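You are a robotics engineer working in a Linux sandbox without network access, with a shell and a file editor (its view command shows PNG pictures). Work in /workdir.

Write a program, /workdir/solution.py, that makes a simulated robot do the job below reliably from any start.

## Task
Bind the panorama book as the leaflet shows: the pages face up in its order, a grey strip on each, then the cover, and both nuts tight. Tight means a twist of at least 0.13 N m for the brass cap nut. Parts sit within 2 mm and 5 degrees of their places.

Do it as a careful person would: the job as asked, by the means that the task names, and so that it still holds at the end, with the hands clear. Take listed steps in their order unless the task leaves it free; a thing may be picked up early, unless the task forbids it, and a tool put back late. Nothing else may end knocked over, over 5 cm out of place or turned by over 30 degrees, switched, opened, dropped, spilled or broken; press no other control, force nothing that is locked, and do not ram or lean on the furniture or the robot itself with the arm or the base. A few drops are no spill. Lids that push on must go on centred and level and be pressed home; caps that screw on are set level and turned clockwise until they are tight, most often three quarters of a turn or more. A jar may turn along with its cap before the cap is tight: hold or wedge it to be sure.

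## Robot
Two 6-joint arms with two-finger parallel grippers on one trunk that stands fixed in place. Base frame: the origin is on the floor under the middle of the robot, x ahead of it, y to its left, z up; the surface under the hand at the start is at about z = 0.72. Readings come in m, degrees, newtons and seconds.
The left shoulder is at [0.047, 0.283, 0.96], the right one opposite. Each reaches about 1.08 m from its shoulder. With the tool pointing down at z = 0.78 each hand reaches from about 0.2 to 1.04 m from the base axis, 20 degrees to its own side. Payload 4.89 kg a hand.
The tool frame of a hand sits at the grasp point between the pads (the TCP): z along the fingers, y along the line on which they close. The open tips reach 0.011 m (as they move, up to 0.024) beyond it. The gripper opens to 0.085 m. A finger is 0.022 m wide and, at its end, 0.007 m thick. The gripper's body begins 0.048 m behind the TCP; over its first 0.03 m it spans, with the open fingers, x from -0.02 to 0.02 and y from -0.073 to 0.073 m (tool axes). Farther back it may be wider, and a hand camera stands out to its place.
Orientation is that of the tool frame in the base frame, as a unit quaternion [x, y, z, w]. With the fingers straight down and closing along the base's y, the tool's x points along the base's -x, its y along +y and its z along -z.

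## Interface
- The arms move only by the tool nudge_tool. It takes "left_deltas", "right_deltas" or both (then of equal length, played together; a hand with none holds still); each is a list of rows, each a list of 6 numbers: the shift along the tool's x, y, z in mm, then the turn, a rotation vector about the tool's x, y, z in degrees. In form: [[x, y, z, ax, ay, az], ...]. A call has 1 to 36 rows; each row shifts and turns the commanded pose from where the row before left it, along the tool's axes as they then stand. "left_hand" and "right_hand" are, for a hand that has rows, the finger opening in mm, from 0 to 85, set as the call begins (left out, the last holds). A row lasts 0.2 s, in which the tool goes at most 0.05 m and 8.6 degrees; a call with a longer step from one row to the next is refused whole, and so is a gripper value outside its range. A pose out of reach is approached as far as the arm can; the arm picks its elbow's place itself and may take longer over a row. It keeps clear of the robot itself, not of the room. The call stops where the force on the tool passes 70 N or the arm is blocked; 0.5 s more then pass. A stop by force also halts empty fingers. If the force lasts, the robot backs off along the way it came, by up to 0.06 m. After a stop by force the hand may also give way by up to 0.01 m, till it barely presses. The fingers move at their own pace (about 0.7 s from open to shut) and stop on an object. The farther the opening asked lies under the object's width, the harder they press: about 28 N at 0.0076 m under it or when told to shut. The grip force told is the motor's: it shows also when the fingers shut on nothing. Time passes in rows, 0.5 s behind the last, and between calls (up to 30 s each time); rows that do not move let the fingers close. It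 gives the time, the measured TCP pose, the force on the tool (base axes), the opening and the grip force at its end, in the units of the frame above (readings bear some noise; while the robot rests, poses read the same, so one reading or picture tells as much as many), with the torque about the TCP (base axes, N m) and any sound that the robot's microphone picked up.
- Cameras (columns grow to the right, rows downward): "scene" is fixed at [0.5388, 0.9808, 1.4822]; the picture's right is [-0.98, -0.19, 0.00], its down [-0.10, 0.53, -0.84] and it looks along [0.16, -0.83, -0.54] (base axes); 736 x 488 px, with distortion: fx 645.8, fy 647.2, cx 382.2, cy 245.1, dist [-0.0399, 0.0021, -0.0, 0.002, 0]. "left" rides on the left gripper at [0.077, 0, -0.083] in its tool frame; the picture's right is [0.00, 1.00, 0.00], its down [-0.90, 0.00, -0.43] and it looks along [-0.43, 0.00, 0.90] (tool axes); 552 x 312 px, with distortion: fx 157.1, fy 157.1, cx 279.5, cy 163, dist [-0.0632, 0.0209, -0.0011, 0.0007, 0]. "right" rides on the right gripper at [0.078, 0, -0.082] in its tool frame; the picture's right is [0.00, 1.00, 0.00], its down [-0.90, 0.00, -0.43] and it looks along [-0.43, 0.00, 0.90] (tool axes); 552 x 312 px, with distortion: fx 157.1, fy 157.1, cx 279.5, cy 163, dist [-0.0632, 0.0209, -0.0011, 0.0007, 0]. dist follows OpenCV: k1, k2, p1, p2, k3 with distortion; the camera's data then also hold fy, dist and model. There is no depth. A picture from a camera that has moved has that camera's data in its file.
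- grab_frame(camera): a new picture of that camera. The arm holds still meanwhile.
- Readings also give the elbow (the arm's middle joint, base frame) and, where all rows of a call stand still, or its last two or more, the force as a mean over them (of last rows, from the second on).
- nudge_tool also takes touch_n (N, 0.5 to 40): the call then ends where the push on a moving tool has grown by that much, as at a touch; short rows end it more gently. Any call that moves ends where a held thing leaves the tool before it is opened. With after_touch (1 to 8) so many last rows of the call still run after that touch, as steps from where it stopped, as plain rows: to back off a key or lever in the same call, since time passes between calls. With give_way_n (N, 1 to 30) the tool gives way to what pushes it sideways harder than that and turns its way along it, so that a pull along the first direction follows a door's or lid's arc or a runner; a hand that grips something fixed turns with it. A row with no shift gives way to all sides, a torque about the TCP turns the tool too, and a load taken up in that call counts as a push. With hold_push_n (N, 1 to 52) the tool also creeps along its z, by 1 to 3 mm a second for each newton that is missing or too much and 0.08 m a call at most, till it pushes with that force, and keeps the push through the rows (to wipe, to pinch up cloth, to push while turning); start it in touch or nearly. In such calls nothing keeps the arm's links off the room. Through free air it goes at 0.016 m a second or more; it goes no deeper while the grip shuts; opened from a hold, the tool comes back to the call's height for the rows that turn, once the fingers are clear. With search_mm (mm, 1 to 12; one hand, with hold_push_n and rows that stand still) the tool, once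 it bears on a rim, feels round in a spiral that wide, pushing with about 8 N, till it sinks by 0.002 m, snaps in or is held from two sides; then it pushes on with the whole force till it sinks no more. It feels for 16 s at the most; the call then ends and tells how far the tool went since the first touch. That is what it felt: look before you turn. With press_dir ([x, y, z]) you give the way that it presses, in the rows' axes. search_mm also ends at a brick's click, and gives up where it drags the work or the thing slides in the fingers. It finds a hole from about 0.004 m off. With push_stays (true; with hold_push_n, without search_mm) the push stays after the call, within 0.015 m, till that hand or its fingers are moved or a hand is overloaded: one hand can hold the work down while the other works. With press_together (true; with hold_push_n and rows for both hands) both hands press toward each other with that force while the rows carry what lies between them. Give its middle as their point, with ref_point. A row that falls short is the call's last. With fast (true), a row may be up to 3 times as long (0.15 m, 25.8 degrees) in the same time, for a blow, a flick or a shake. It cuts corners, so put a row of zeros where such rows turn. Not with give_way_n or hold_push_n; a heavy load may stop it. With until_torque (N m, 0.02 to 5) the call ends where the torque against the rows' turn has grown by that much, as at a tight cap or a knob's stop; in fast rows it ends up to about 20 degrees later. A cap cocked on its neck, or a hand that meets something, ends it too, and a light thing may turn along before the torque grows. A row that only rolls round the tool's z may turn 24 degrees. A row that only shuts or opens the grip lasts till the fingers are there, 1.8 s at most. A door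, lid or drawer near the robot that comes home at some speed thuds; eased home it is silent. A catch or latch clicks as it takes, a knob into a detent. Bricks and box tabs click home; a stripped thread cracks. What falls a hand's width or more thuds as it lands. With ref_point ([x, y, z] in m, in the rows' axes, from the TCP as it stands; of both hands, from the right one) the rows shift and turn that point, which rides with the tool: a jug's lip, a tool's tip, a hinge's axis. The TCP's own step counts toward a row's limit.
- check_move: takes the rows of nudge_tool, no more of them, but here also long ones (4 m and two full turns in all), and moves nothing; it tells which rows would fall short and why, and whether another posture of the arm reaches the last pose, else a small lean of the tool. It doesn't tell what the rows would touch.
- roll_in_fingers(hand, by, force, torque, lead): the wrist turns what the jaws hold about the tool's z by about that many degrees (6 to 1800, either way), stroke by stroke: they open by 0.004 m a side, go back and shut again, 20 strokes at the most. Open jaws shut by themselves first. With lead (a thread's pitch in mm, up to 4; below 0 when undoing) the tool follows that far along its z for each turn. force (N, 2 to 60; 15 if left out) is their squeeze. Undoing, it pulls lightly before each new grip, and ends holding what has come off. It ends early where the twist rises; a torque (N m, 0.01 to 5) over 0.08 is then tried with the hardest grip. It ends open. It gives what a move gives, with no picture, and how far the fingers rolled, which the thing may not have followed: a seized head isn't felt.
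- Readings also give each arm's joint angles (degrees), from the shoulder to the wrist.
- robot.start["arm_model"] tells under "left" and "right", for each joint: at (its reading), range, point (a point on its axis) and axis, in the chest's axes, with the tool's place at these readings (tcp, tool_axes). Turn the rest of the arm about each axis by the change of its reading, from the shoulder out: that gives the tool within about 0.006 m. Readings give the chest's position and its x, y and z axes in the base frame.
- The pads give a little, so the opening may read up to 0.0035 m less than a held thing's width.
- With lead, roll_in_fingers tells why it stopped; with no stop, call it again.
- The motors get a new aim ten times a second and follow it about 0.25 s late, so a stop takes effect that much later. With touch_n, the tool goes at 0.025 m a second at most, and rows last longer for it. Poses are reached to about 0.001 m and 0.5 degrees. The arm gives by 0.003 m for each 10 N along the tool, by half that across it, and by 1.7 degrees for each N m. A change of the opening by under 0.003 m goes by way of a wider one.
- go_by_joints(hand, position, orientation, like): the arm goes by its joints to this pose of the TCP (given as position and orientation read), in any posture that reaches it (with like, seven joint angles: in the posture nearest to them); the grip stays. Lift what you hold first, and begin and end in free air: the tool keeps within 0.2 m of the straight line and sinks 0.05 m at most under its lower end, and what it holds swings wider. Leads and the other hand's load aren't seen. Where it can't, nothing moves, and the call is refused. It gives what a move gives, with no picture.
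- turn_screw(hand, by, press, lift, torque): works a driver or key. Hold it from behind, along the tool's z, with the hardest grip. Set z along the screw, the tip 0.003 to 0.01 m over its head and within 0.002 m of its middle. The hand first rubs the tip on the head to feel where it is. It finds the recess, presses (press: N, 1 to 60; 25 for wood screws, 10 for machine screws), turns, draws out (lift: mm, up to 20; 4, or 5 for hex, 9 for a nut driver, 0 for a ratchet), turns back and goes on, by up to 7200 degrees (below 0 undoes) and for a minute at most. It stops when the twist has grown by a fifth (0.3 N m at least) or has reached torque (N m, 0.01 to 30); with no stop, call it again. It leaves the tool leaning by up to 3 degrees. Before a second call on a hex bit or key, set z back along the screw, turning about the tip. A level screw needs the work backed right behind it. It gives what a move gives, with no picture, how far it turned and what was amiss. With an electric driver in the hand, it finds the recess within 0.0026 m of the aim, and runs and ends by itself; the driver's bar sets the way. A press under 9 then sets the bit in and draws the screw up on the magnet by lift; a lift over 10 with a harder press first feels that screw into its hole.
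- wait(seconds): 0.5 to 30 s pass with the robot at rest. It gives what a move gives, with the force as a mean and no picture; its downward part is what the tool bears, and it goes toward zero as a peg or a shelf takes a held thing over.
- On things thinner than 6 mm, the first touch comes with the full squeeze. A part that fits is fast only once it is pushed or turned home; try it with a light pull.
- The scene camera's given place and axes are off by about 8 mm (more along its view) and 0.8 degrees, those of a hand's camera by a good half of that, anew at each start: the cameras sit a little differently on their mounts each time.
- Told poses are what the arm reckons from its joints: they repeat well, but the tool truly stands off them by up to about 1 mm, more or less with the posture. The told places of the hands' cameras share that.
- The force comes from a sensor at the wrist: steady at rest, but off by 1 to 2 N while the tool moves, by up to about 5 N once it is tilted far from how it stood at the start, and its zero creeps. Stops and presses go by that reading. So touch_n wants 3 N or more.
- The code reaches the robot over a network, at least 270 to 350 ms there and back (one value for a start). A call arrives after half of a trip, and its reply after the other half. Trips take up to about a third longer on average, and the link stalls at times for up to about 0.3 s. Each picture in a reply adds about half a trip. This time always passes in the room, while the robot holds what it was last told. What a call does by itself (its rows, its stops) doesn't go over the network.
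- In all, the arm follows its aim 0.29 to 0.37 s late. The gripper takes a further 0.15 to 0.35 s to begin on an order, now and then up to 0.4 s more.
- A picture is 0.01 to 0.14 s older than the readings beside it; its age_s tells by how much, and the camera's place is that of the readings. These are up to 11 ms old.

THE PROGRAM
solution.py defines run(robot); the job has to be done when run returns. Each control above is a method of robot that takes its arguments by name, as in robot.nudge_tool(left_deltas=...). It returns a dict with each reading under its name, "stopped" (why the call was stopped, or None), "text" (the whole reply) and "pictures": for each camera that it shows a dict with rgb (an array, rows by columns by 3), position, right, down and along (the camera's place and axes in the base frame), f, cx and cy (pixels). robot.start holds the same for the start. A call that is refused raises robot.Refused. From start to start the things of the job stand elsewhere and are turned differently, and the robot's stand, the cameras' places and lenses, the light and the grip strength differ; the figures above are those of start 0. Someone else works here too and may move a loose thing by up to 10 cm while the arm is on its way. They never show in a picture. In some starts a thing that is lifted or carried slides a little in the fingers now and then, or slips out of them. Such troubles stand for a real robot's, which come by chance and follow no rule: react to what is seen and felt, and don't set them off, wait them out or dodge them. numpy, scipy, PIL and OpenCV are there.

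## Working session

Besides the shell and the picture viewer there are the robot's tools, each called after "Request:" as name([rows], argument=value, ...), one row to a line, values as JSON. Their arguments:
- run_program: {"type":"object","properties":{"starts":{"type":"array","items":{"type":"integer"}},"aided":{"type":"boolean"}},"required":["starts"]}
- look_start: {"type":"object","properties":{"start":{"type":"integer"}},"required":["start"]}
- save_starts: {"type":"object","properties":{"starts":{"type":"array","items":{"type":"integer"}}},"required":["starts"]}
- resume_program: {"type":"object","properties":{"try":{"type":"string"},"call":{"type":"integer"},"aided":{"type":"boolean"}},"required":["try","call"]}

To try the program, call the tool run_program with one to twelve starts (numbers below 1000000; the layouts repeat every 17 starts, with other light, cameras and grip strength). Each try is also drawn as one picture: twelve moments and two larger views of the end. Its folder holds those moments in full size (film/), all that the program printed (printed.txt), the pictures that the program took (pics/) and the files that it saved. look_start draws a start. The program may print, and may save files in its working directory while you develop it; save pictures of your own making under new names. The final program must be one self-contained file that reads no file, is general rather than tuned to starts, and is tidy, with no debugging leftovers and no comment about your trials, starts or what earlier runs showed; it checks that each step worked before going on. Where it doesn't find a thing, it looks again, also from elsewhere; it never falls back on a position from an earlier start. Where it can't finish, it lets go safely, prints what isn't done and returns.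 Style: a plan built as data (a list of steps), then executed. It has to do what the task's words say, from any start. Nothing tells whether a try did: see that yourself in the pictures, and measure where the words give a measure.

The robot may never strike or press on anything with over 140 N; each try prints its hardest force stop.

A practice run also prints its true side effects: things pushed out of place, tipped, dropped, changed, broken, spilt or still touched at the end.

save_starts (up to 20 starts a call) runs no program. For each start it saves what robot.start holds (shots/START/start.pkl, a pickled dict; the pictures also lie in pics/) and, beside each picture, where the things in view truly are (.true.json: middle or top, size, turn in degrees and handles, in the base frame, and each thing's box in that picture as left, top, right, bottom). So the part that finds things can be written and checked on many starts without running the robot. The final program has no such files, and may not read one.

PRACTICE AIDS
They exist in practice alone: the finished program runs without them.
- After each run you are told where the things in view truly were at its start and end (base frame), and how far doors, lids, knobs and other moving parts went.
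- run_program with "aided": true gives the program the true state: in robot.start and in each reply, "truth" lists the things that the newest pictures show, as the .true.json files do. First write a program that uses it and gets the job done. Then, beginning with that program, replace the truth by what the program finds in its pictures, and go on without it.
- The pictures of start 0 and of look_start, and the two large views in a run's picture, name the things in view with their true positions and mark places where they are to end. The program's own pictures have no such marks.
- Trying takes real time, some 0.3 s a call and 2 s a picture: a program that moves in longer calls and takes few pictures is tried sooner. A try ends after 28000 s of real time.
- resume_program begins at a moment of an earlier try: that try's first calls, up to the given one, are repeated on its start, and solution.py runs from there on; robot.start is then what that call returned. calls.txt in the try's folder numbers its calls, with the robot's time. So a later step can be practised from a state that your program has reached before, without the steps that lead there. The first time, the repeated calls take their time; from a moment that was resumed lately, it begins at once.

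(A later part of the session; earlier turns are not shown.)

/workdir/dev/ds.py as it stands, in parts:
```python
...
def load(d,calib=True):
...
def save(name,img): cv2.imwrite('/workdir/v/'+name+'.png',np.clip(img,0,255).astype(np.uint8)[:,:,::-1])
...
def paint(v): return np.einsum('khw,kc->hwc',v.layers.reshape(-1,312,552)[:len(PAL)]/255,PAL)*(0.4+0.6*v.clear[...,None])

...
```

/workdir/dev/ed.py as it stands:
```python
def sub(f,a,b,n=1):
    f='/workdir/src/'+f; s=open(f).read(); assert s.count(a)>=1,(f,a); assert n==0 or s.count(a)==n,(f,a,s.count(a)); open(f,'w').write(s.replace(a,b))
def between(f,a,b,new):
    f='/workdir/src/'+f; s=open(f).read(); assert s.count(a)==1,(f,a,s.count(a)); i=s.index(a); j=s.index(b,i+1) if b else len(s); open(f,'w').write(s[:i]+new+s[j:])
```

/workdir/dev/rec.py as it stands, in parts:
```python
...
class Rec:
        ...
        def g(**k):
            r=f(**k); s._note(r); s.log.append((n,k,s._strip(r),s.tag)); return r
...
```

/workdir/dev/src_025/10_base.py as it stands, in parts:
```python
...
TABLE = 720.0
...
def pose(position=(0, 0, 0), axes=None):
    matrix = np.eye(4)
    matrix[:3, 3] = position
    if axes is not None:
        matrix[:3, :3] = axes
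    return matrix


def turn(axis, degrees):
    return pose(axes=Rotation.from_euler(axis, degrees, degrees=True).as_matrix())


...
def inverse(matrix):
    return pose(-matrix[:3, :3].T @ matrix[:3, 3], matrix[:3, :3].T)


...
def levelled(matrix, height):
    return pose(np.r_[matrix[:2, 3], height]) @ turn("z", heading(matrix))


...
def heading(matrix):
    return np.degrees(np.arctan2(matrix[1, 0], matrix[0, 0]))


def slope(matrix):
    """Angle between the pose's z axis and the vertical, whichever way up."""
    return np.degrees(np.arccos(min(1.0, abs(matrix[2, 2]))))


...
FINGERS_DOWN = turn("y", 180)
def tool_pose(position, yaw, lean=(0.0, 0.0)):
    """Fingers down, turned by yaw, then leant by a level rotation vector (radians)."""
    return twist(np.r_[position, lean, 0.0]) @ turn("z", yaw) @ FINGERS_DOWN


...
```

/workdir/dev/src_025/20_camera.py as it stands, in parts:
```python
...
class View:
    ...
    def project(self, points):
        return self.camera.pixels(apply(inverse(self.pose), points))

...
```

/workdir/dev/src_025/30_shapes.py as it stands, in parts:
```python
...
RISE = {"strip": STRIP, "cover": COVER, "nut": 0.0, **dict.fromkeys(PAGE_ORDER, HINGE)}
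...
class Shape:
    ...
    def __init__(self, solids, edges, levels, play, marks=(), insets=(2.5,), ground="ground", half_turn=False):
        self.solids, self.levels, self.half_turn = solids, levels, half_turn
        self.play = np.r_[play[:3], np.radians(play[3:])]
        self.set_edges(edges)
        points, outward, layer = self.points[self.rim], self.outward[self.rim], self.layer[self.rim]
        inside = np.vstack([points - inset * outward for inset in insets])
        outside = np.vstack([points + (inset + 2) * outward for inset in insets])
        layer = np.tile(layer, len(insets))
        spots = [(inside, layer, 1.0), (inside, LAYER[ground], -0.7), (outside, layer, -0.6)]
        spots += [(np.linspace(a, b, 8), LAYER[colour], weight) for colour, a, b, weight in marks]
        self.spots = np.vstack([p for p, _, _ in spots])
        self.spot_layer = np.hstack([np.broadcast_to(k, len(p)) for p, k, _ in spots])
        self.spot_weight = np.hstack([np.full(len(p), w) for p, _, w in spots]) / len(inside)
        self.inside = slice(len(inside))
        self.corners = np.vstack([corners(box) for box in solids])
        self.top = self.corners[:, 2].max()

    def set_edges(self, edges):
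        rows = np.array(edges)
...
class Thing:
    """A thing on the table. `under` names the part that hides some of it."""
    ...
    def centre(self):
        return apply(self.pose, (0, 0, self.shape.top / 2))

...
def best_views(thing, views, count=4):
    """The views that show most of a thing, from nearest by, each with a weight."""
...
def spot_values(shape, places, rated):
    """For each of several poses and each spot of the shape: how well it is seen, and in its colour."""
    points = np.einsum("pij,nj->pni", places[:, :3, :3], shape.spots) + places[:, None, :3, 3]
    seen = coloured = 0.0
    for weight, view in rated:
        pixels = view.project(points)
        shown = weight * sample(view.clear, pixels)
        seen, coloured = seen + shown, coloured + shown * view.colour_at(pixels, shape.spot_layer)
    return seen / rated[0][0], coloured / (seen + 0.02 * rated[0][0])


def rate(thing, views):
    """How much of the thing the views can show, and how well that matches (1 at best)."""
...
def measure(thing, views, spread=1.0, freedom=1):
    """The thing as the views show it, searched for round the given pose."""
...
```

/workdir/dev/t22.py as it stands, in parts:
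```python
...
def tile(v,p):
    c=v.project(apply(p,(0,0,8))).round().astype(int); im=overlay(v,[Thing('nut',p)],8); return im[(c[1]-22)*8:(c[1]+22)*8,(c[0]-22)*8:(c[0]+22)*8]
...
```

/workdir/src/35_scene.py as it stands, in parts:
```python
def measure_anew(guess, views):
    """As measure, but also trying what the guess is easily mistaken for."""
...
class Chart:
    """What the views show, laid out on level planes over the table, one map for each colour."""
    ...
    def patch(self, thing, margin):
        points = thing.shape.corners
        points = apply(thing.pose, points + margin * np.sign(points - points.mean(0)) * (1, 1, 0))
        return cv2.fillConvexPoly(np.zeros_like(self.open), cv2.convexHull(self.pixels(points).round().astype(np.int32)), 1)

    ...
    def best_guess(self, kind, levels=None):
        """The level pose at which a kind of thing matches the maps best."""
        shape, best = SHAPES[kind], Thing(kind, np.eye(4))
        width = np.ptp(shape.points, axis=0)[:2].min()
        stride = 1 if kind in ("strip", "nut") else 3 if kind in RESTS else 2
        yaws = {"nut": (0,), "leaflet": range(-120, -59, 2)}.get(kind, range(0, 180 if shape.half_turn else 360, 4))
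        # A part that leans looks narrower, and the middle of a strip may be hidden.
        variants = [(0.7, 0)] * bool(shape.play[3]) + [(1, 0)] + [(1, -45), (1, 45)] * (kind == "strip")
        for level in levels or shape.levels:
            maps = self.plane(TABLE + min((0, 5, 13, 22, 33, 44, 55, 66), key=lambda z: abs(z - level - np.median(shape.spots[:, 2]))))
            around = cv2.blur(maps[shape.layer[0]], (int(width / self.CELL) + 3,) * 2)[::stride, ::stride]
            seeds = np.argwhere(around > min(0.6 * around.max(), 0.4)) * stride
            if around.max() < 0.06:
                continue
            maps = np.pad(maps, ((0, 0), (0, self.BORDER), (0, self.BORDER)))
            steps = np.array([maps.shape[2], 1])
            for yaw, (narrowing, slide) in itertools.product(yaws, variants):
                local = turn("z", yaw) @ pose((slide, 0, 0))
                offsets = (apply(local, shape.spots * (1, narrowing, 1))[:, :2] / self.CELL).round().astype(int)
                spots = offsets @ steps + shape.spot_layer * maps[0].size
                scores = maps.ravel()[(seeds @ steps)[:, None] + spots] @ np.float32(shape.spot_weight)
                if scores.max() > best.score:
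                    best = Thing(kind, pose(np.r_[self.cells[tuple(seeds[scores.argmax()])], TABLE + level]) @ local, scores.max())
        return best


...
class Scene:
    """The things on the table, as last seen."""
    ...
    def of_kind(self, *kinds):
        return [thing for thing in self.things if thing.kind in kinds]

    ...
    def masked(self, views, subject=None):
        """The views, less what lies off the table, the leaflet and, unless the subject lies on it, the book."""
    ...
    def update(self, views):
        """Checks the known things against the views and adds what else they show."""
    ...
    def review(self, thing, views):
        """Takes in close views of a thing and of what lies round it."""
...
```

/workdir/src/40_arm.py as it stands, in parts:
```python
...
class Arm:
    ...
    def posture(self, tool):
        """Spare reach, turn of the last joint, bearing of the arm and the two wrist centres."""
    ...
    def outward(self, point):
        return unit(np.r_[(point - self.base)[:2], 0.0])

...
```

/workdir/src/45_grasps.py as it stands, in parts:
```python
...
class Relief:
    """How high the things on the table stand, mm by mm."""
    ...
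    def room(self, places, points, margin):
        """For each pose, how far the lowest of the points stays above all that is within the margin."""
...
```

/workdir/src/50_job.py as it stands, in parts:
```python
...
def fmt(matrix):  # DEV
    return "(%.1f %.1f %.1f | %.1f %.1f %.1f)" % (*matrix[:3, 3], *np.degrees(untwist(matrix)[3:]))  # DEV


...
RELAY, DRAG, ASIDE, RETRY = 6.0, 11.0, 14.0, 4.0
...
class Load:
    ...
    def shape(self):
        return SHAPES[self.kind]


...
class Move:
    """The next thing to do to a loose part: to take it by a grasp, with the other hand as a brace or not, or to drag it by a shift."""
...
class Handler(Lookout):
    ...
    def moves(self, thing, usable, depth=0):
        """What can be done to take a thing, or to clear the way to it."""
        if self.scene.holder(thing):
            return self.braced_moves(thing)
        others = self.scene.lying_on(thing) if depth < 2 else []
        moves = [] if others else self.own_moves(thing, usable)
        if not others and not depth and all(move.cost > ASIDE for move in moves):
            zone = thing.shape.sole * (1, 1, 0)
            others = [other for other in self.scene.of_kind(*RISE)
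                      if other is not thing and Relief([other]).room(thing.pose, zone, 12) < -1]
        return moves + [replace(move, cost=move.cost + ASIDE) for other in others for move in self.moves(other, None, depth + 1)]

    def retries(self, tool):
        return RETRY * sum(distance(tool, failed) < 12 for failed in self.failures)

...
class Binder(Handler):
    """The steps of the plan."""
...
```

View /workdir/v/a.png

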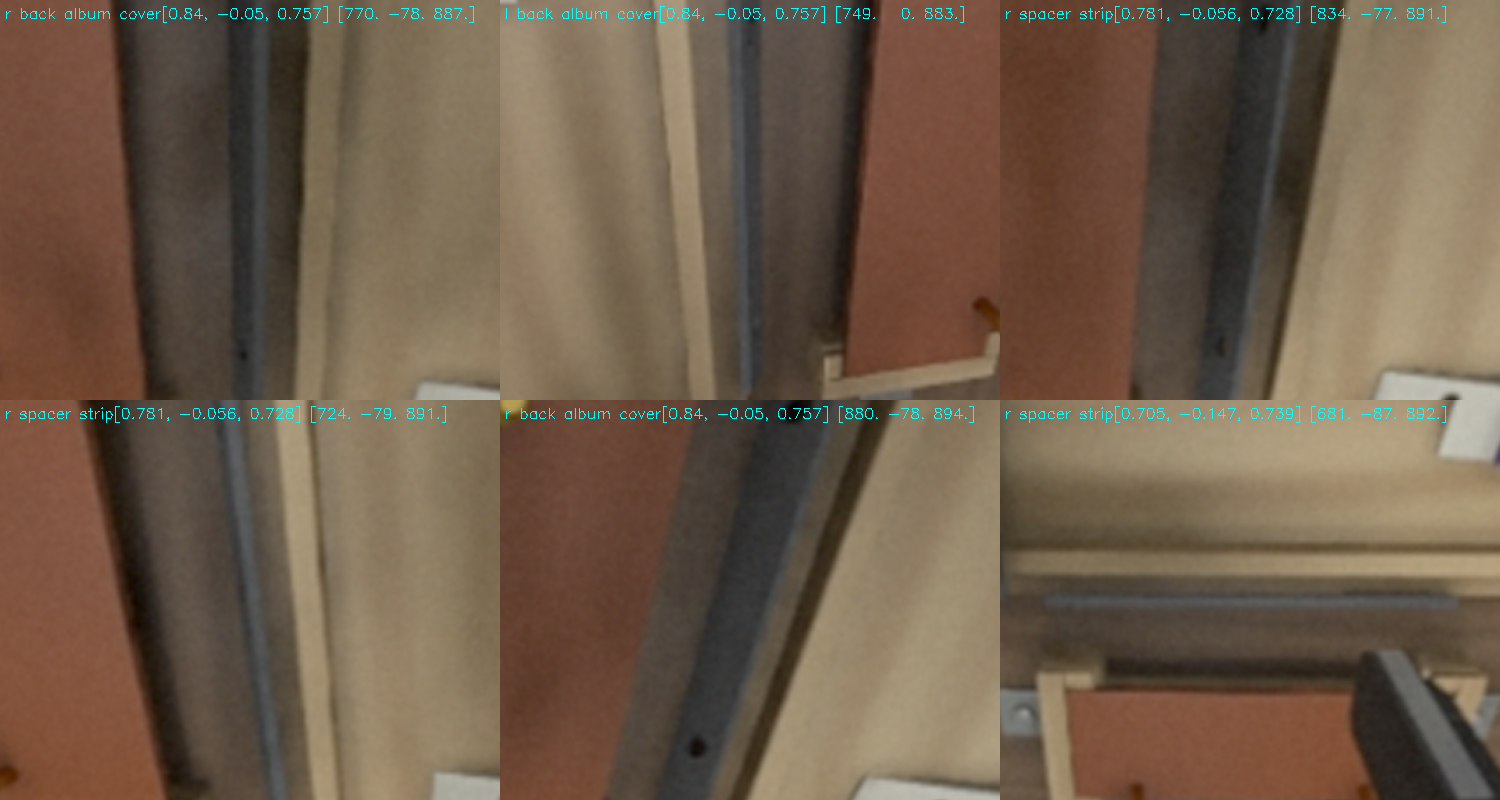

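View /workdir/v/b.png

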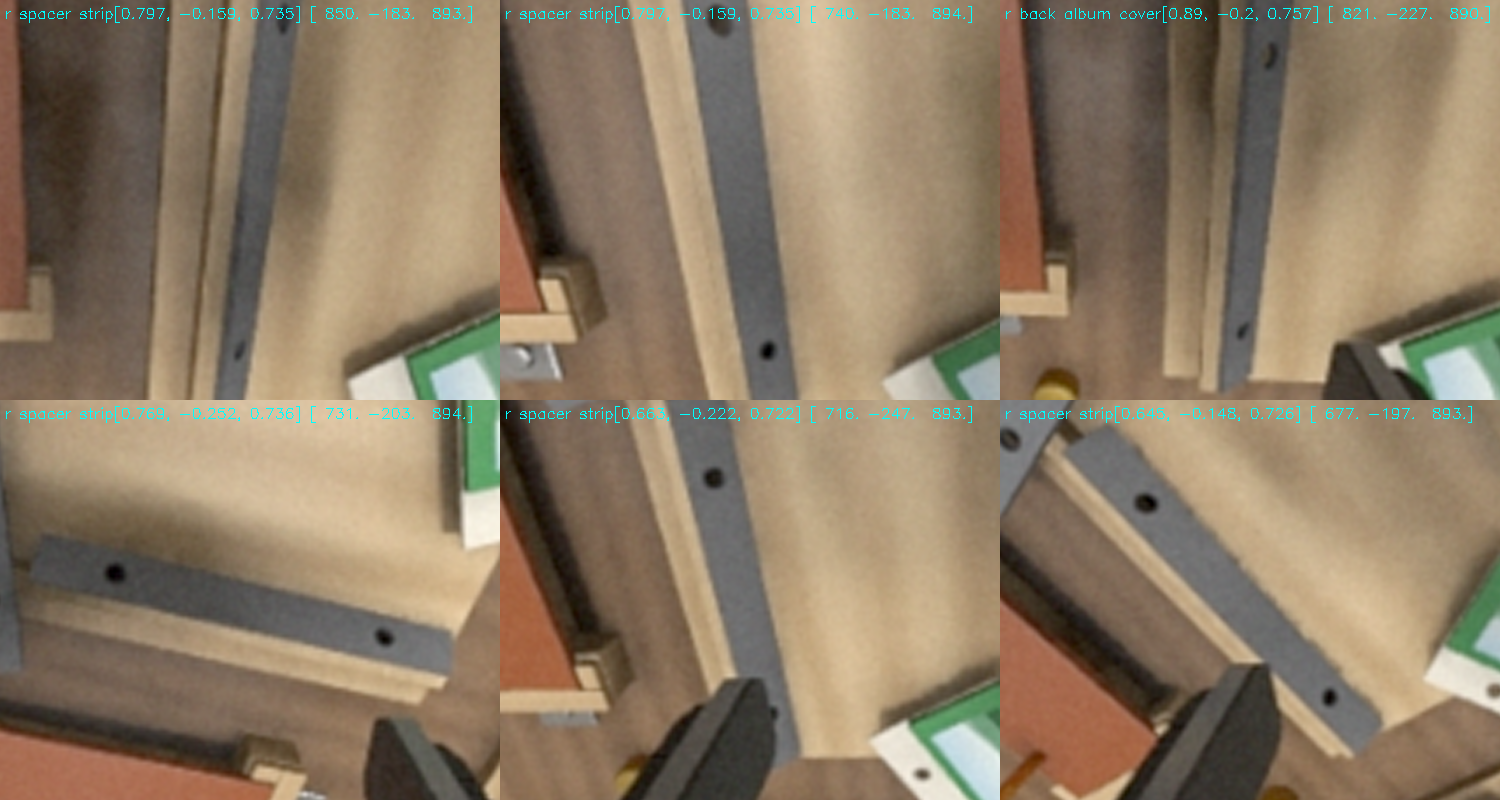

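```bash
cd /workdir/dev; sed -n 1,250p ../src/20_camera.py | grep -n "" | sed -n 95,250p | cut -d: -f2-
```

```text
        state = np.zeros(6)
        for reach in (9, 4, 2):
            if reach > 2:
                first, second, rays, partners = shared_spots(views)
            points, places, normals = self.finger_edges(views, reach)

            def misfit(x):
                poses = told @ twist(x)
                skew = unit(np.cross(np.einsum("nij,nj->ni", poses[first, :3, :3], rays),
                                     np.einsum("nij,nj->ni", poses[second, :3, :3], partners)))
                gaps = np.sum(skew * (poses[first, :3, 3] - poses[second, :3, 3]), 1)
                fingers = np.sum((self.pixels(apply(inverse(self.told @ twist(x)), points)) - places) * normals, 1)
                return np.r_[tamed(gaps / 0.3) * np.sqrt(60 / len(gaps)), tamed(fingers / (0.25 * reach)) * 2,
                             x / (12, 12, 12, 0.02, 0.02, 0.02)]

            state = least_squares(misfit, state, x_scale=(1, 1, 1, 0.005, 0.005, 0.005)).x
            self.fix = twist(state)
        for view in views:
            view.clear = self.clear_of_gripper(view.opening)
        self.tone = table_tone(views)


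def edge_normals(project, points, along, outward):
    """Pixels of points on edges, and the edges' outward normals in the picture."""
    places = project(points)
    normals = unit(project(points + 0.1 * along) - places)[:, ::-1] * (1, -1)
    return places, normals * np.sign(np.sum(normals * (project(points + 0.1 * outward) - places), 1))[:, None]


def shared_spots(views):
    """Marked spots of the table that pairs of views both show: the two views, and a ray in each."""
    centre = np.mean([view.pose[:3, 3] for view in views], 0)
    size = 600
    origin = np.array([centre[0] - size / 2, centre[1] - size / 2, TABLE + 15])
    ground = (origin + lattice(range(size), range(size), [0])).reshape(size, size, 3)
    maps, masks = [], []
    for view in views:
        pixels = view.project(ground)
        maps.append(sample(view.rgb.mean(2), pixels, cv2.INTER_CUBIC))
        near = np.linalg.norm(ground[..., :2] - view.pose[:2, 3], axis=-1) < 200
        mask = (sample(view.clear, pixels) > 0.99) & near & (pixels[..., 1] < 230)
        masks.append(cv2.erode(mask.astype(np.uint8), np.ones((15, 15), np.uint8)))
    pairs = []
    for i, j in itertools.permutations(range(len(views)), 2):
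        both = masks[i] & masks[j]
        if both.sum() < 3000:
            continue
        a, b = (np.clip(maps[k] * 100 / maps[k][both > 0].mean(), 0, 255).astype(np.uint8) for k in (i, j))
        spots = cv2.goodFeaturesToTrack(a, 40, 0.03, 8, mask=both, blockSize=5)
        if spots is None:
            continue
        there, found, _ = cv2.calcOpticalFlowPyrLK(a, b, spots, None, winSize=(11, 11), maxLevel=2)
        back, again, _ = cv2.calcOpticalFlowPyrLK(b, a, there, None, winSize=(11, 11), maxLevel=2)
        for k in np.flatnonzero(found[:, 0] & again[:, 0] & (np.linalg.norm(back - spots, axis=2)[:, 0] < 0.3)):
            pairs.append([i, j] + [apply(inverse(views[n].pose), origin + (spot[k, 0, 1], spot[k, 0, 0], 0))
                                   for n, spot in ((i, spots), (j, there))])
    if len(pairs) < 30:
        raise Trouble("the pictures share too little to calibrate the camera")
    return [np.array(column) for column in zip(*pairs)]


# Each colour runs from a dull to a vivid shade of (log red/green, log blue/green), has a spread
# round that line, and a log brightness. All are taken relative to the table top.
COLOURS = {
    "table": ((-0.05, 0.08), (0.06, -0.10), 0.025, -0.05),
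    "wood": ((-0.08, -0.02), (0.02, -0.24), 0.025, 0.35),
    "white": ((-0.21, 0.16), (-0.18, 0.11), 0.030, 0.85),
    "grey": ((-0.21, 0.21), (-0.26, 0.28), 0.037, 0.10),
    "leather": ((0.24, 0.02), (0.44, -0.27), 0.050, -0.10),
    "red": ((0.60, 0.14), (1.00, 0.12), 0.090, -0.10),
    "yellow": ((-0.03, -0.46), (-0.01, -1.20), 0.070, 0.25),
    "green": ((-0.55, -0.13), (-1.05, -0.38), 0.090, -0.10),
    "blue": ((-0.46, 0.62), (-0.75, 0.82), 0.070, 0.00),
    "purple": ((0.06, 0.65), (0.23, 1.03), 0.080, 0.10),
    "gleam": ((-0.24, -0.02), (-0.16, -0.45), 0.040, 1.00),
}
BLENDS = {**{colour: (colour,) for colour in COLOURS if colour != "gleam"},
          "ground": ("table", "wood"), "brass": ("yellow", "gleam")}
LAYER = {colour: index for index, colour in enumerate(BLENDS)}


def log_colours(rgb):
    red, green, blue = np.moveaxis(np.log(rgb + 4), -1, 0)
    return np.stack([red - green, blue - green, (red + green + blue) / 3], -1)


def table_tone(views):
    """The colour that most of the table under the views has."""
    tones = []
    for view in views:
        pixels = view.project(lattice(*(np.arange(-150, 151, 10) + c for c in view.pose[:2, 3]), [TABLE]))[None]
        tones.append(log_colours(sample(view.rgb, pixels)[sample(view.clear, pixels) > 0.99]))
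    tones = np.vstack(tones)
    tones = tones[(np.abs(tones[:, 0] - 0.28) < 0.18) & (np.abs(tones[:, 1] + 0.28) < 0.22)]
    if len(tones) < 100:
        raise Trouble("the table is not in view")
    tone = np.median(tones, 0)
    for _ in range(3):
        tone = np.median(tones[(tones[:, 2] < tone[2] + 0.2) & (tones[:, 2] > tone[2] - 0.4)
                               & (tones[:, 0] + tones[:, 1] > tone[0] + tone[1] - 0.06)], 0)
    return tone


class View:
    """One picture of a hand camera."""

    def __init__(self, picture, camera, opening, reading):
        self.camera, self.opening, self.reading = camera, opening, reading
        self.told = told_pose(picture)
        self.rgb = picture["rgb"].astype(np.float32)
        self.clear = camera.clear_of_gripper(opening)

    @property
    def pose(self):
        return self.told @ self.camera.fix

    @property
    def tool(self):
        return self.pose @ inverse(self.camera.mount)

    def project(self, points):
        return self.camera.pixels(apply(inverse(self.pose), points))

    def shows(self, place, box):
        """Which pixels look into a box that is given in the frame `place`."""
        frame = inverse(place) @ self.pose
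        near, far = 0.0, np.inf
        for axis in range(3):
            pace = np.float32(self.camera.rays @ frame[axis, :3] + 1e-9)
            first, second = ((bound - frame[axis, 3]) / pace for bound in box[2 * axis:2 * axis + 2])
            near, far = np.maximum(near, np.minimum(first, second)), np.minimum(far, np.maximum(first, second))
        return near < far

    def without(self, pixels):
        """The same view, with these pixels left out of account."""
        view = copy.copy(self)
        view.layers, view.clear = self.layers, self.clear * ~pixels
        return view

    @cached_property
    def layers(self):
        """For each LAYER, one under the other, how surely each pixel has that colour (0 to 255)."""
        tones = log_colours(cv2.GaussianBlur(self.rgb, (0, 0), 0.6)) - np.float32(self.camera.tone)
        chroma, brightness = tones[..., :2], tones[..., 2]
        odds = {}
        for colour, (dull, vivid, spread, level) in COLOURS.items():
            line, offset = np.float32(np.subtract(vivid, dull)), chroma - np.float32(dull)
            offset -= np.clip(offset @ line / (line @ line), 0, 1)[..., None] * line
            misfit = (offset ** 2).sum(2) / spread ** 2 + np.maximum((brightness - level) / 0.3, (level - brightness) / 0.55) ** 2
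            odds[colour] = (1 + misfit / 8) ** -4
        total = sum(odds.values()) + 1e-3 + 0.05 * (brightness < -1)
        return np.vstack([(255 * sum(odds[colour] for colour in blend) / total).astype(np.uint8) for blend in BLENDS.values()])

    def colour_at(self, pixels, layer):
        rows = np.clip(pixels[..., 1], 0, len(self.rgb) - 1) + len(self.rgb) * layer
        return sample(self.layers, np.stack([pixels[..., 0], rows], -1)) / 255
```

```bash
cd /workdir/dev; cat > t29.py <<'E'
from ds import *
V,cams,T,_=load(6); sv=[v for h in V for v in V[h] if v.tag=='survey']
sc=Scene(sv); mv=sc.masked(sv)
true=Thing('strip',pose((781,-56,728))@turn('z',91)@turn('x',59)@pose((0,0,-1.75)))
print(rate(true,mv)); m=measure(true,mv); print(fmt(m.pose),m.score,slope(m.pose))
I=[]
for w,v in best_views(true,mv,6):
    p=v.project(true.centre[None])[0]; M=np.float32([[3,0,180-3*p[0]],[0,3,200-3*p[1]]])
    I.append(np.vstack([cv2.warpAffine(np.float32(x),M,(360,400),flags=cv2.INTER_LINEAR) for x in (255*(v.rgb/255.).clip(0,1)**0.75,paint(v))])); print(w,v.pose[:3,3].round(),rate(true,[v]))
save('a',np.hstack(I[:4]))
ch=Chart(mv); ch.open=ch.patch(true,30); g=ch.best_guess('strip'); print(fmt(g.pose),g.score); m=measure_anew(g,mv); print(fmt(m.pose),m.score,slope(m.pose))
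E
python3 t29.py
```

```text
(np.float64(1.0), np.float64(0.22856410493830243))
(778.4 -55.2 725.7 | 51.7 60.3 70.9) 0.19722535559378926 73.37956069416788
0.003313631623998016 [ 731. -166.  969.] (np.float64(1.0), np.float64(0.5309432269639883))
0.003221758711505993 [716.  49. 977.] (np.float64(1.0), np.float64(0.11424452133794699))
0.0020814980869203244 [ 719. -288.  970.] (np.float64(1.0), np.float64(0.03847879020889403))
0.00192040840006799 [ 601. -166.  969.] (np.float64(0.7833333333333333), np.float64(0.019278523635619313))
0.0018944211959459087 [596.  49. 977.] (np.float64(0.7833333333333333), np.float64(0.007897403838032238))
0.00176706171832797 [759. 224. 977.] (np.float64(1.0), np.float64(0.10154427784185574))
(781.6 -56.6 721.0 | 0.0 0.0 92.0) 0.12496625
(779.7 -55.5 721.5 | 50.2 56.3 74.9) 0.2286830889992606 69.23371332544524
```

View /workdir/v/a.png

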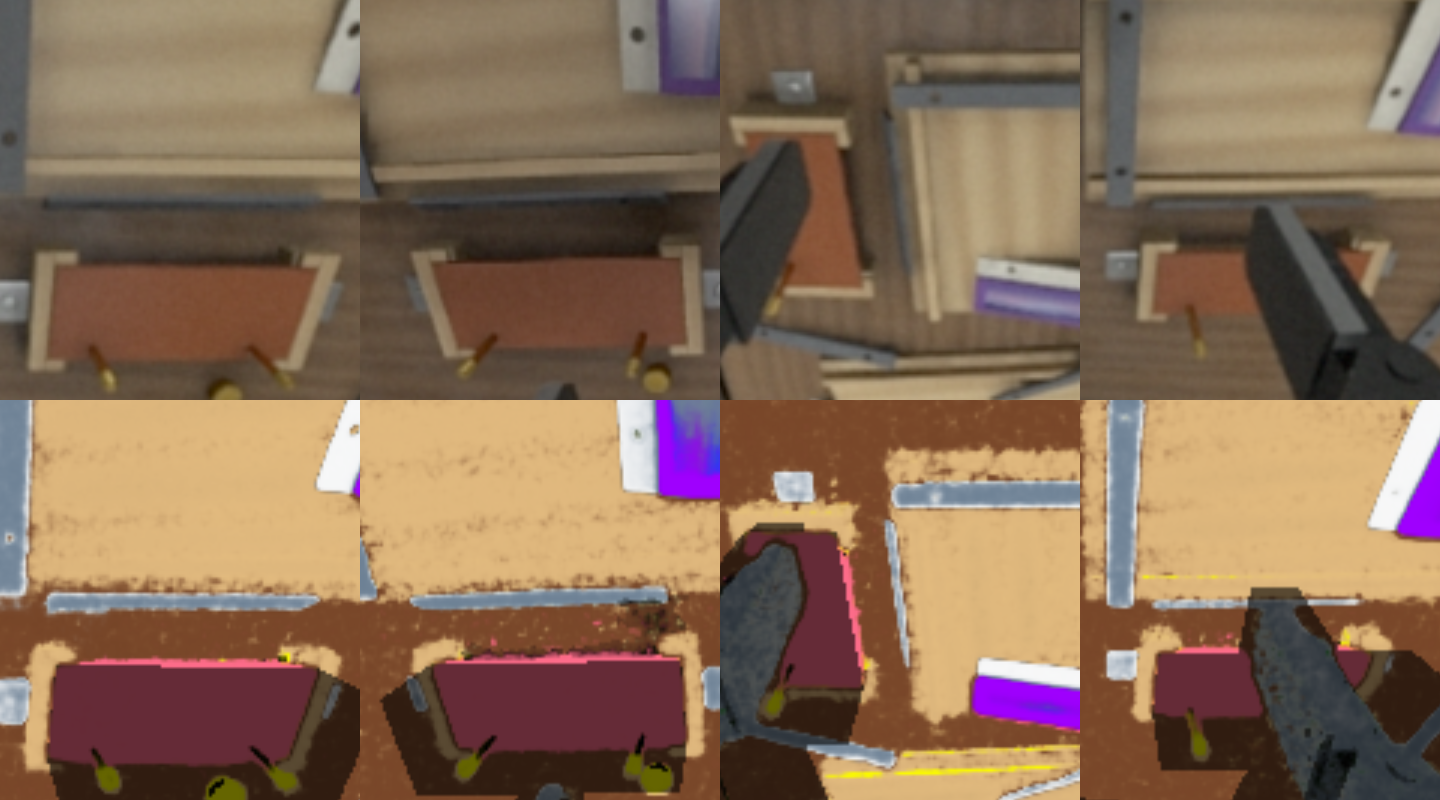

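```bash
cd /workdir/dev; python3 - <<'E'
from ed import *
sub('30_shapes.py','''        self.inside = slice(len(inside))
''','''        self.inside = slice(len(inside))
        # When a part leans, its side comes into view, and the spots beside it have to make way.
        self.spot_dodge = np.zeros_like(self.spots)
        self.spot_dodge[2 * len(inside):3 * len(inside), 2] = -7 * np.tile(outward[:, 1], len(insets))
''')
sub('30_shapes.py','''    points = np.einsum("pij,nj->pni", places[:, :3, :3], shape.spots) + places[:, None, :3, 3]
''','''    spots = shape.spots + places[:, 2, 1, None, None] * shape.spot_dodge
    points = spots @ places[:, :3, :3].transpose(0, 2, 1) + places[:, None, :3, 3]
''')
sub('35_scene.py','[(1, -45), (1, 45)] * (kind == "strip")','[(0.4, 0), (1, -45), (1, 45)] * (kind == "strip")')
sub('50_job.py','''            zone = thing.shape.sole * (1, 1, 0)
            others = [other for other in self.scene.of_kind(*RISE)
                      if other is not thing and Relief([other]).room(thing.pose, zone, 12) < -1]
''','''            others = [other for other in self.scene.of_kind(*RISE)
                      if other is not thing and Relief([other]).room(levelled(thing.pose, TABLE), thing.shape.sole, 12) < -1]
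            if not thing.closeups:
                tool = tool_pose(thing.centre, heading(thing.pose))
                moves.append(Move(ASIDE, max(self.arms, key=lambda arm: arm.posture(tool)[0]), thing, tool))
''')
E
python3 t29.py; cat t17.py; cp cache/scene5.pkl /tmp/; python3 t12.py
```

```text
(np.float64(1.0), np.float64(0.3674320567901635))
(778.4 -55.6 725.0 | 53.8 59.8 72.7) 0.5315161765065521 74.02251080865662
0.003313631623998016 [ 731. -166.  969.] (np.float64(1.0), np.float64(0.6455529924388056))
0.003221758711505993 [716.  49. 977.] (np.float64(1.0), np.float64(0.3315071126489812))
0.0020814980869203244 [ 719. -288.  970.] (np.float64(1.0), np.float64(0.0762719466871716))
0.00192040840006799 [ 601. -166.  969.] (np.float64(0.7833333333333333), np.float64(0.16263954309175765))
0.0018944211959459087 [596.  49. 977.] (np.float64(0.7833333333333333), np.float64(0.19675920833647814))
0.00176706171832797 [759. 224. 977.] (np.float64(1.0), np.float64(0.1939702678457004))
(779.6 -56.6 729.0 | 0.0 0.0 92.0) 0.43949476
(778.2 -54.6 725.9 | 52.7 61.0 70.6) 0.5090620200541577 74.53445202829688
from ds import *
import builtins
class FakeRobot:
    class Refused(Exception): pass
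R=pickle.load(open('cache/ref.pkl','rb'))
import ds; ds.checkpoint=lambda *a:None
class Dry(Binder):
    def travel(s,arm,target,opening=None):
        if not arm.reaches(target,0): s.notes.append('UNREACH%.0f'%arm.posture(target)[0])
        arm.aim=target
    def inspect(s,arm,thing,yaw=None):
        s.viewpoints(arm,thing.centre,yaw or 0); v=FakeRobot(); v.camera=arm.camera; thing.closeups=[v]; s.n+=1; return [v]
    def see_load(s,*a): pass
    def survey(s): s.notes.append('SURVEY')
    def posts_in(s,v,b): return b
    def pick(s,arm,g):
        s.forget_closeups(); s.scene.things.remove(g.thing); arm.load=Load(g.thing.kind,g.width,g.hold,g.hold); arm.aim=g.tool
        s.notes.append('%s%s%.0f'%(g.thing.kind[:3],arm.side[0].upper(),g.cost)+('w%.0f'%g.width if g.width not in(16,18,56) else ''))
    def drag(s,m):
        t=m.thing; t.pose=shifted(levelled(t.pose,apply(t.pose,t.shape.corners)[:,2].min()),m.shift); s.notes.append('DRAG%s%s'%(t.centre.round(),m.shift.round())); s.forget_closeups()
    def let_go(s,arm,place):
        t=Thing(arm.load.kind,place,0.7); s.scene.things.append(t); arm.load=None
        if overlap(t,s.scene.fixed['book'])<0.5: s.notes.append('PUT%s'%place[:3,3].round())
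        return t
    def thread(s,part):
        arm=s.fetch(part,[a for a in s.arms if a.side in s.books],s.way_in); seat=shifted(s.way_in(arm,arm.load,s.relief())[0],UP*(s.scene.level-HOVER)); arm.load=None; s.scene.stack.append(Thing(part,seat))
    def home_in(s,*a): pass
    def screw(s,post):
        T=s.turners(post); s.notes.append('T'+''.join('%s%.0f'%(a.side[0],a.posture(s.over_post(a,post,31))[0]) for a in T)); arm=s.fetch('nut',T,lambda a,l,r:a in T and slope(l.hold)<1.5); arm.load=None
        s.scene.stack.append(Thing('nut',pose(apply(s.books[arm.side],hole_places('cover')[post]+UP*31))))
    def tighten(s,post): s.turners(post)
Arm.follow=lambda *a,**k:None; Arm.feel=lambda *a,**k:False; Arm.look=lambda s:None; Arm.move=lambda *a,**k:None
_p=print
for L in map(int,sys.argv[1:]) if sys.argv[1:] else range(17):
    r=FakeRobot(); r.start=pickle.load(open('/workdir/shots/0/start.pkl','rb')); job=Dry(r); job.notes=[]; job.n=0
    c='cache/table%d.pkl'%L
    if not os.path.exists(c):
        V,cams,T,_=load(L); ch=Chart([v for h in V for v in V[h] if v.tag=='survey']); pickle.dump((ch.origin,ch.table()),open(c,'wb'))
    sc=job.scene=Scene.__new__(Scene); sc.overview=Chart.__new__(Chart); sc.overview.origin,sc.table=pickle.load(open(c,'rb')); sc.stack=[]
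    things=[Thing(k,p,0.9) for k,p,_ in R[L]]; sc.fixed={t.kind:t for t in things if t.kind in HIDING}; sc.things=[t for t in things if t.kind not in HIDING]
    job.books={a.side:sc.fixed['book'].pose for a in job.arms if L!=5 or a.side=='right'}
    t0=time.time(); builtins.print=lambda *a,**k:job.notes.append(' '.join(map(str,a))) if a[0].startswith(('TROU','Stop')) else None
    try: execute(job,PLAN[1:])
    except SystemExit: pass
    finally: builtins.print=_p
    builtins.print=_p; print(L,'%.0fs'%(time.time()-t0),job.n,' '.join(job.notes),flush=True)
0 2.6 6.5 strip[666.  55.] e[-15.   6.  -3.] dy-1 t12/9 s0.77
1 2.6 6.9 
2 2.5 8.9 strip[694.  55.] e[-0. -0.  0.] dy-0 t0/28 s0.78
3 2.6 8.2 nut[899.  40.] e[-0.  4. -0.] dy0 t0/0 s0.79
4 2.4 8.6 MISS strip [ 723. -137.]
5 2.5 10.5 strip[ 645. -148.] e[-1.  1.  1.] dy-1 t17/28 s0.79; leaflet[1053. -200.] e[1. 6. 0.] dy0 t0/0 s0.69; EXTRA rest [902. 532. 728.] 0.65
6 2.5 7.5 strip[ 621. -100.] e[0. 0. 1.] dy-0 t0/27 s0.76; MISS strip [781. -56.]
7 2.6 8.2 red[925. 170.] e[-1.  1.  5.] dy1 t0/1 s0.93; purple[810. 163.] e[-1.  0.  4.] dy1 t8/8 s0.91; short rest[ 761. -246.] e[10. -0.  0.] dy-0 t0/0 s0.82; rest[689.  17.] e[ 1. -9.  0.] dy-0 t0/0 s0.65
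8 2.3 6.4 MISS strip [667. 149.]
9 2.4 8.1 
10 2.8 7.8 
11 2.4 11.4 
12 2.6 9.4 nut[ 920. -229.] e[-4.  0. -0.] dy0 t0/0 s0.93; leaflet[992. -93.] e[ 1. -4.  0.] dy-0 t0/0 s0.85
13 2.7 8.0 strip[640.  24.] e[-42.  10.   2.] dy0 t6/6 s0.79; strip[631. -62.] e[-31. -21.   2.] dy0 t7/6 s0.40
14 2.8 8.5 
15 2.6 9.4 nut[ 953. -221.] e[-4.  1. -0.] dy0 t0/0 s0.92; nut[887.  82.] e[-4.  0. -0.] dy0 t0/0 s0.95; MISS rest [ 741. -294.]
16 2.6 6.5 MISS strip [ 670. -167.]
```

```bash
cd /workdir/dev; python3 - <<'E'
from ed import *
sub('30_shapes.py','''        # When a part leans, its side comes''','''        # When a part leans steeply, its side comes''')
sub('30_shapes.py','''    spots = shape.spots + places[:, 2, 1, None, None] * shape.spot_dodge
''','''    steepness = np.interp(places[:, 2, 1], (-0.85, -0.55, 0.55, 0.85), (-1, 0, 0, 1))
    spots = shape.spots + steepness[:, None, None] * shape.spot_dodge
''')
sub('30_shapes.py','= -7 * np.tile','= -5 * np.tile')
E
cat > t30.py <<'E'
from ds import *
V,cams,T,_=load(6); sv=[v for h in V for v in V[h] if v.tag=='survey']
sc=Scene(sv); _m=measure_anew
def measure_anew(g,v):
    t=_m(g,v)
    if g.kind=='strip': print(g.centre.round(),'%.2f'%g.score,t.centre.round(),'%.2f'%t.score,slope(t.pose).round())
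    return t
sc.update(sv)
E
python3 t30.py; for f in t13 t14 t15 t16; do echo == $f; head -c 900 $f.py; echo; done
```

```text
== t13
from ds import *
I=[]
for s in map(int,sys.argv[1:]):
    V,cams,T,_=load(s); sv=[v for h in V for v in V[h] if v.tag=='survey']; c=Chart(sv); things,table=pickle.load(open('cache/scene%d.pkl'%s,'rb'))
    im=np.einsum('khw,kc->hwc',c.plane(733)[:len(PAL)],PAL).astype(np.uint8); im=cv2.resize(im,None,fx=2,fy=2)
    cv2.polylines(im,[(c.pixels(table[:,0])*2).astype(np.int32)],True,(0,255,255))
    for k,P,sc in things: cv2.polylines(im,[cv2.convexHull((c.pixels(footprint(Thing(k,P)))*2+0.5).astype(np.int32))],True,(0,0,0))
    I.append(im[150:720,150:1200])
save('a',grid(I,2))

== t14
from ds import *
for s,kinds in ((6,('red','short rest')),(15,('rest',)),(1,('rest',))):
    V,cams,T,_=load(s); sv=[v for h in V for v in V[h] if v.tag=='survey']; sc=Scene(); sc.find_fixed(sv); ch=sc.chart(sv)
    for k,c,t in truth_of(T):
        if k in kinds:
            P=pose(c-(0,0,t['size'][2]*500))@turn('z',t['yaw']); g=ch.best_guess(k); m=measure_anew(g,sv); r=measure_anew(Thing(k,P),sv)
            print(s,k,c,t['yaw'],'guess',g.centre,heading(g.pose),g.score,'->',m.centre,heading(m.pose),m.score,'ref',r.kind,r.centre,slope(r.pose),r.score,measure(Thing(k,P),sv).score)
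            if k=='red': save('a',grid([overlay(v,[r])[100:500,200:1104] for w,v in best_views(r,sv)],2))

== t15
from ds import *
class FakeRobot: pass
r=FakeRobot(); r.start=pickle.load(open('/workdir/shots/0/start.pkl','rb'))
arms={s:Arm(r,s) for s in ('left','right')}
R=pickle.load(open('cache/ref.pkl','rb'))
def descr(g):
    h=inverse(g.hold); e=Rotation.from_matrix(h[:3,:3]@FINGERS_DOWN[:3,:3]).as_euler('XYZ',degrees=True); tip=apply(h,(0,0,tip_reach(g.width)))
    return 'c%.1f x%.0f r%.0f p%.0f w%.0f gap%.1f bite%.1f'%(g.cost,tip[0],e[0],e[1],g.width,(g.opening-g.width)/2,g.bite)
if __name__=='__main__':
  for s in range(17):
    things=[Thing(*t) for t in R[s]]; out=[]; t0=time.time()
    for t in things:
        if t.kind not in SPANS: continue
        G=grasps(t,Relief([x for x in things if x is not t]))
        g=next((g for g in G if any(a.reaches(g.tool) for a in arms.values())),None)
        if g is None or g.cost>2.4: out.append('%s%s t%.0f: %s'%(t.kind,t.centre.round(),slope(t.pose
== t16
from rl import *
job,view,L,P=jobat('009')
def edges_img(v,shape,place,k=5,reach=2.5,box=(240,320,60,270)):
    x0,x1,y0,y1=box; im=cv2.resize(v.rgb[y0:y1,x0:x1],None,fx=k,fy=k,interpolation=cv2.INTER_CUBIC).clip(0,255); im=(255*(im/255)**0.7).astype(np.uint8).copy()
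    pts,pl,nm,w=find_edges(shape,place,v,reach); px=v.project(apply(place,shape.outline(place,v)[0]))
    f=lambda p:tuple((((p-(x0,y0))+0.5)*k*16-8).astype(int))
    for p in px: cv2.circle(im,f(p),16,(0,255,0),-1,cv2.LINE_AA,4)
    for p,ww in zip(pl,w): cv2.circle(im,f(p),16+int(16*ww),(255,0,0),1,cv2.LINE_AA,4)
    return im
if __name__=='__main__':
  I=[]
  for c in (87,89,91,139,141,190,192,194,295):
    v=view(c); prior=v.tool@inverse(pose((0,0,22.8))@FINGERS_DOWN) if c!=295 else v.tool@inverse(pose((-13.3,0.5,25.5))@turn('y',-8)@FINGERS_DOWN)
    sh=SHAPES['strip']; play=np.r_[3,0.5,2,np.radians([1.5,3,0.5])]
    p=f
```

```bash
cd /workdir/dev; sed -i 's/^sc.update(sv)/import ds; ds.measure_anew=measure_anew; sc.update(sv)/' t30.py; python3 t30.py
```

```text
[622. -99. 723.] 0.74 [ 621. -100.  723.] 0.75 26.0
[866. 111. 723.] 0.71 [866. 111. 726.] 0.87 8.0
[ 706. -147.  740.] 0.70 [ 706. -147.  739.] 0.72 1.0
[660. 143. 731.] 0.65 [660. 144. 737.] 0.80 10.0
```

```bash
cd /workdir/dev; python3 - <<'E'
from ed import *
sub('35_scene.py','min(0.6 * around.max(), 0.4))','min(0.6 * around.max(), 0.2 if kind == "strip" else 0.4))')
E
python3 t30.py; python3 t12.py
```

```text
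[622. -99. 723.] 0.74 [ 621. -100.  723.] 0.75 26.0
[866. 111. 723.] 0.71 [866. 111. 726.] 0.87 8.0
[ 706. -147.  740.] 0.70 [ 706. -147.  739.] 0.72 1.0
[660. 143. 731.] 0.65 [660. 144. 737.] 0.80 10.0
[780. -57. 731.] 0.44 [781. -56. 724.] 0.51 71.0
0 2.5 9.7 
1 2.7 8.1 
2 2.5 10.7 
3 2.6 10.0 nut[899.  40.] e[-0.  4. -0.] dy0 t0/0 s0.79
4 2.4 10.0 MISS strip [ 723. -137.]
5 2.8 13.6 leaflet[1053. -200.] e[1. 6. 0.] dy0 t0/0 s0.69; EXTRA rest [902. 532. 728.] 0.65
6 2.5 11.3 strip[ 621. -100.] e[0. 0. 1.] dy-0 t0/26 s0.75; strip[781. -56.] e[-0.  0. -4.] dy-0 t59/71 s0.51
7 2.8 10.7 red[925. 170.] e[-1.  1.  5.] dy1 t0/1 s0.93; purple[810. 163.] e[-1.  0.  4.] dy1 t8/8 s0.91; short rest[ 761. -246.] e[10. -0.  0.] dy-0 t0/0 s0.82; rest[689.  17.] e[ 1. -9.  0.] dy-0 t0/0 s0.65
8 2.8 7.9 MISS strip [667. 149.]
9 2.6 10.4 
10 2.9 9.6 
11 2.6 13.6 
12 2.6 12.2 nut[ 920. -229.] e[-4.  0. -0.] dy0 t0/0 s0.93; leaflet[992. -93.] e[ 1. -4.  0.] dy-0 t0/0 s0.85
13 2.6 11.0 strip[640.  24.] e[-42.  10.   2.] dy0 t6/6 s0.79; strip[631. -62.] e[-32. -21.   2.] dy0 t7/6 s0.40; strip[ 718. -445.] e[-4. -6. -3.] dy0 t13/9 s0.78
14 2.7 9.3 
15 2.6 12.2 nut[ 953. -221.] e[-4.  1. -0.] dy0 t0/0 s0.92; nut[887.  82.] e[-4.  0. -0.] dy0 t0/0 s0.95; MISS rest [ 741. -294.]
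16 2.5 7.9 MISS strip [ 670. -167.]
```

```bash
cd /workdir/dev; cat > t31.py <<'E'
from ds import *
for s,c in ((6,(781,-56)),(5,(797,-159)),(5,(1007,-69))):
    V,cams,T,_=load(s); sv=[v for h in V for v in V[h] if v.tag=='survey']
    sc=Scene(sv); sc.update(sv); t=min(sc.of_kind('strip'),key=lambda t:np.linalg.norm(t.centre[:2]-c)); print(s,t.centre,slope(t.pose),t.score)
    cl=[v for h in V for v in V[h] if v.tag.startswith('spacer strip[%g'%(c[0]/1000))]
    print(len(cl),[v.pose[:3,3].round() for v in cl])
    if cl: sc.review(t,cl[:2]); t=min(sc.of_kind('strip'),key=lambda t:np.linalg.norm(t.centre[:2]-c)); print('  close',t.centre,slope(t.pose),t.score)
    class R: start=pickle.load(open('/workdir/shots/0/start.pkl','rb'))
    job=Binder(R); job.scene=sc; job.books={a.side:sc.fixed['book'].pose for a in job.arms if s!=5 or a.side=='right'}
    for m in job.moves(t,job.way_in): print('   ',m.thing.kind,m.arm.side,'%.1f'%m.cost,m.shift if m.shift is not None else '', m.grasp and (m.grasp.width,m.grasp.opening,fmt(inverse(m.thing.pose)@m.tool@FINGERS_DOWN)))
E
python3 t31.py; python3 t17.py 5 6 13
```

```text
6 [780.75 -55.53 723.77] 71.47345874574839 0.5098048016656054
2 [array([834., -77., 891.]), array([724., -79., 891.])]
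  close [781.94 -55.63 727.67] 60.57840832088994 0.6279265310981796
    strip right 11.9  (3.5, 11.0, '(-0.0 22.0 12.5 | -60.6 -0.1 0.1)')
    strip left 12.0  (3.5, 11.0, '(-0.0 22.0 12.5 | -60.6 -0.1 0.1)')
5 [ 797.39 -158.83  734.25] 48.799492301362264 0.4793747216732621
2 [array([ 850., -183.,  893.]), array([ 740., -183.,  894.])]
  close [ 797.12 -158.77  734.72] 45.14147738873759 0.6750940878297559
    strip right 10.3  (3.5, 18.0, '(-0.0 -20.7 18.3 | 45.1 -0.1 -0.0)')
    strip left 12.2  (3.5, 18.0, '(40.0 -20.8 18.3 | 45.1 -0.1 -0.0)')
5 [1005.86  -68.24  721.75] 0.0 0.5368979933616809
2 [array([899., -57., 902.]), array([999., -79., 905.])]
  close [1007.38  -68.48  721.75] 8.537736462515939e-07 0.8534793412550709
5 37s 13 redL0 PUT[740. 165. 720.] redR1w38 strR0 yelR0 strR0 greR0 strR4w4 PUT[ 748. -154.  736.] strR0 bluR0 DRAG[ 643. -221.  722.][-20.   0.   0.] strR0 purR0 SURVEY TROUBLE found no strip part that can be taken SURVEY TROUBLE found no strip part that can be taken SURVEY TROUBLE found no strip part that can be taken SURVEY TROUBLE found no strip part that can be taken SURVEY TROUBLE found no strip part that can be taken SURVEY TROUBLE found no strip part that can be taken SURVEY TROUBLE found no strip part that can be taken SURVEY TROUBLE found no strip part that can be taken Stopped: found no strip part that can be taken. Not done: thread strip; thread cover; screw 0; screw 1; tighten 1; tighten 0; tighten 1; withdraw
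6 20s 17 redL2w38 strR0 yelR0 strL0 greL1w56 strL0 bluR0w56 DRAG[ 601. -100.  722.][-20.  -0.   0.] strR0 purL0 strR6w4 PUT[705. -58. 736.] strR0 covR0 Tr22l17 nutR0 PUT[875.  60. 720.] nutL0 Tr60 nutL0 PUT[724. -12. 728.] nutR0
13 23s 15 redR0 strR0 yelR1w56 strR0 greL0 strR0 bluR1w38 strR0 purL0 strL1 covR2w56 Tr22l16 nutR0 PUT[ 905. -120.  720.] nutR0 Tr60 nutL1 PUT[736. 166. 728.] nutR0
```

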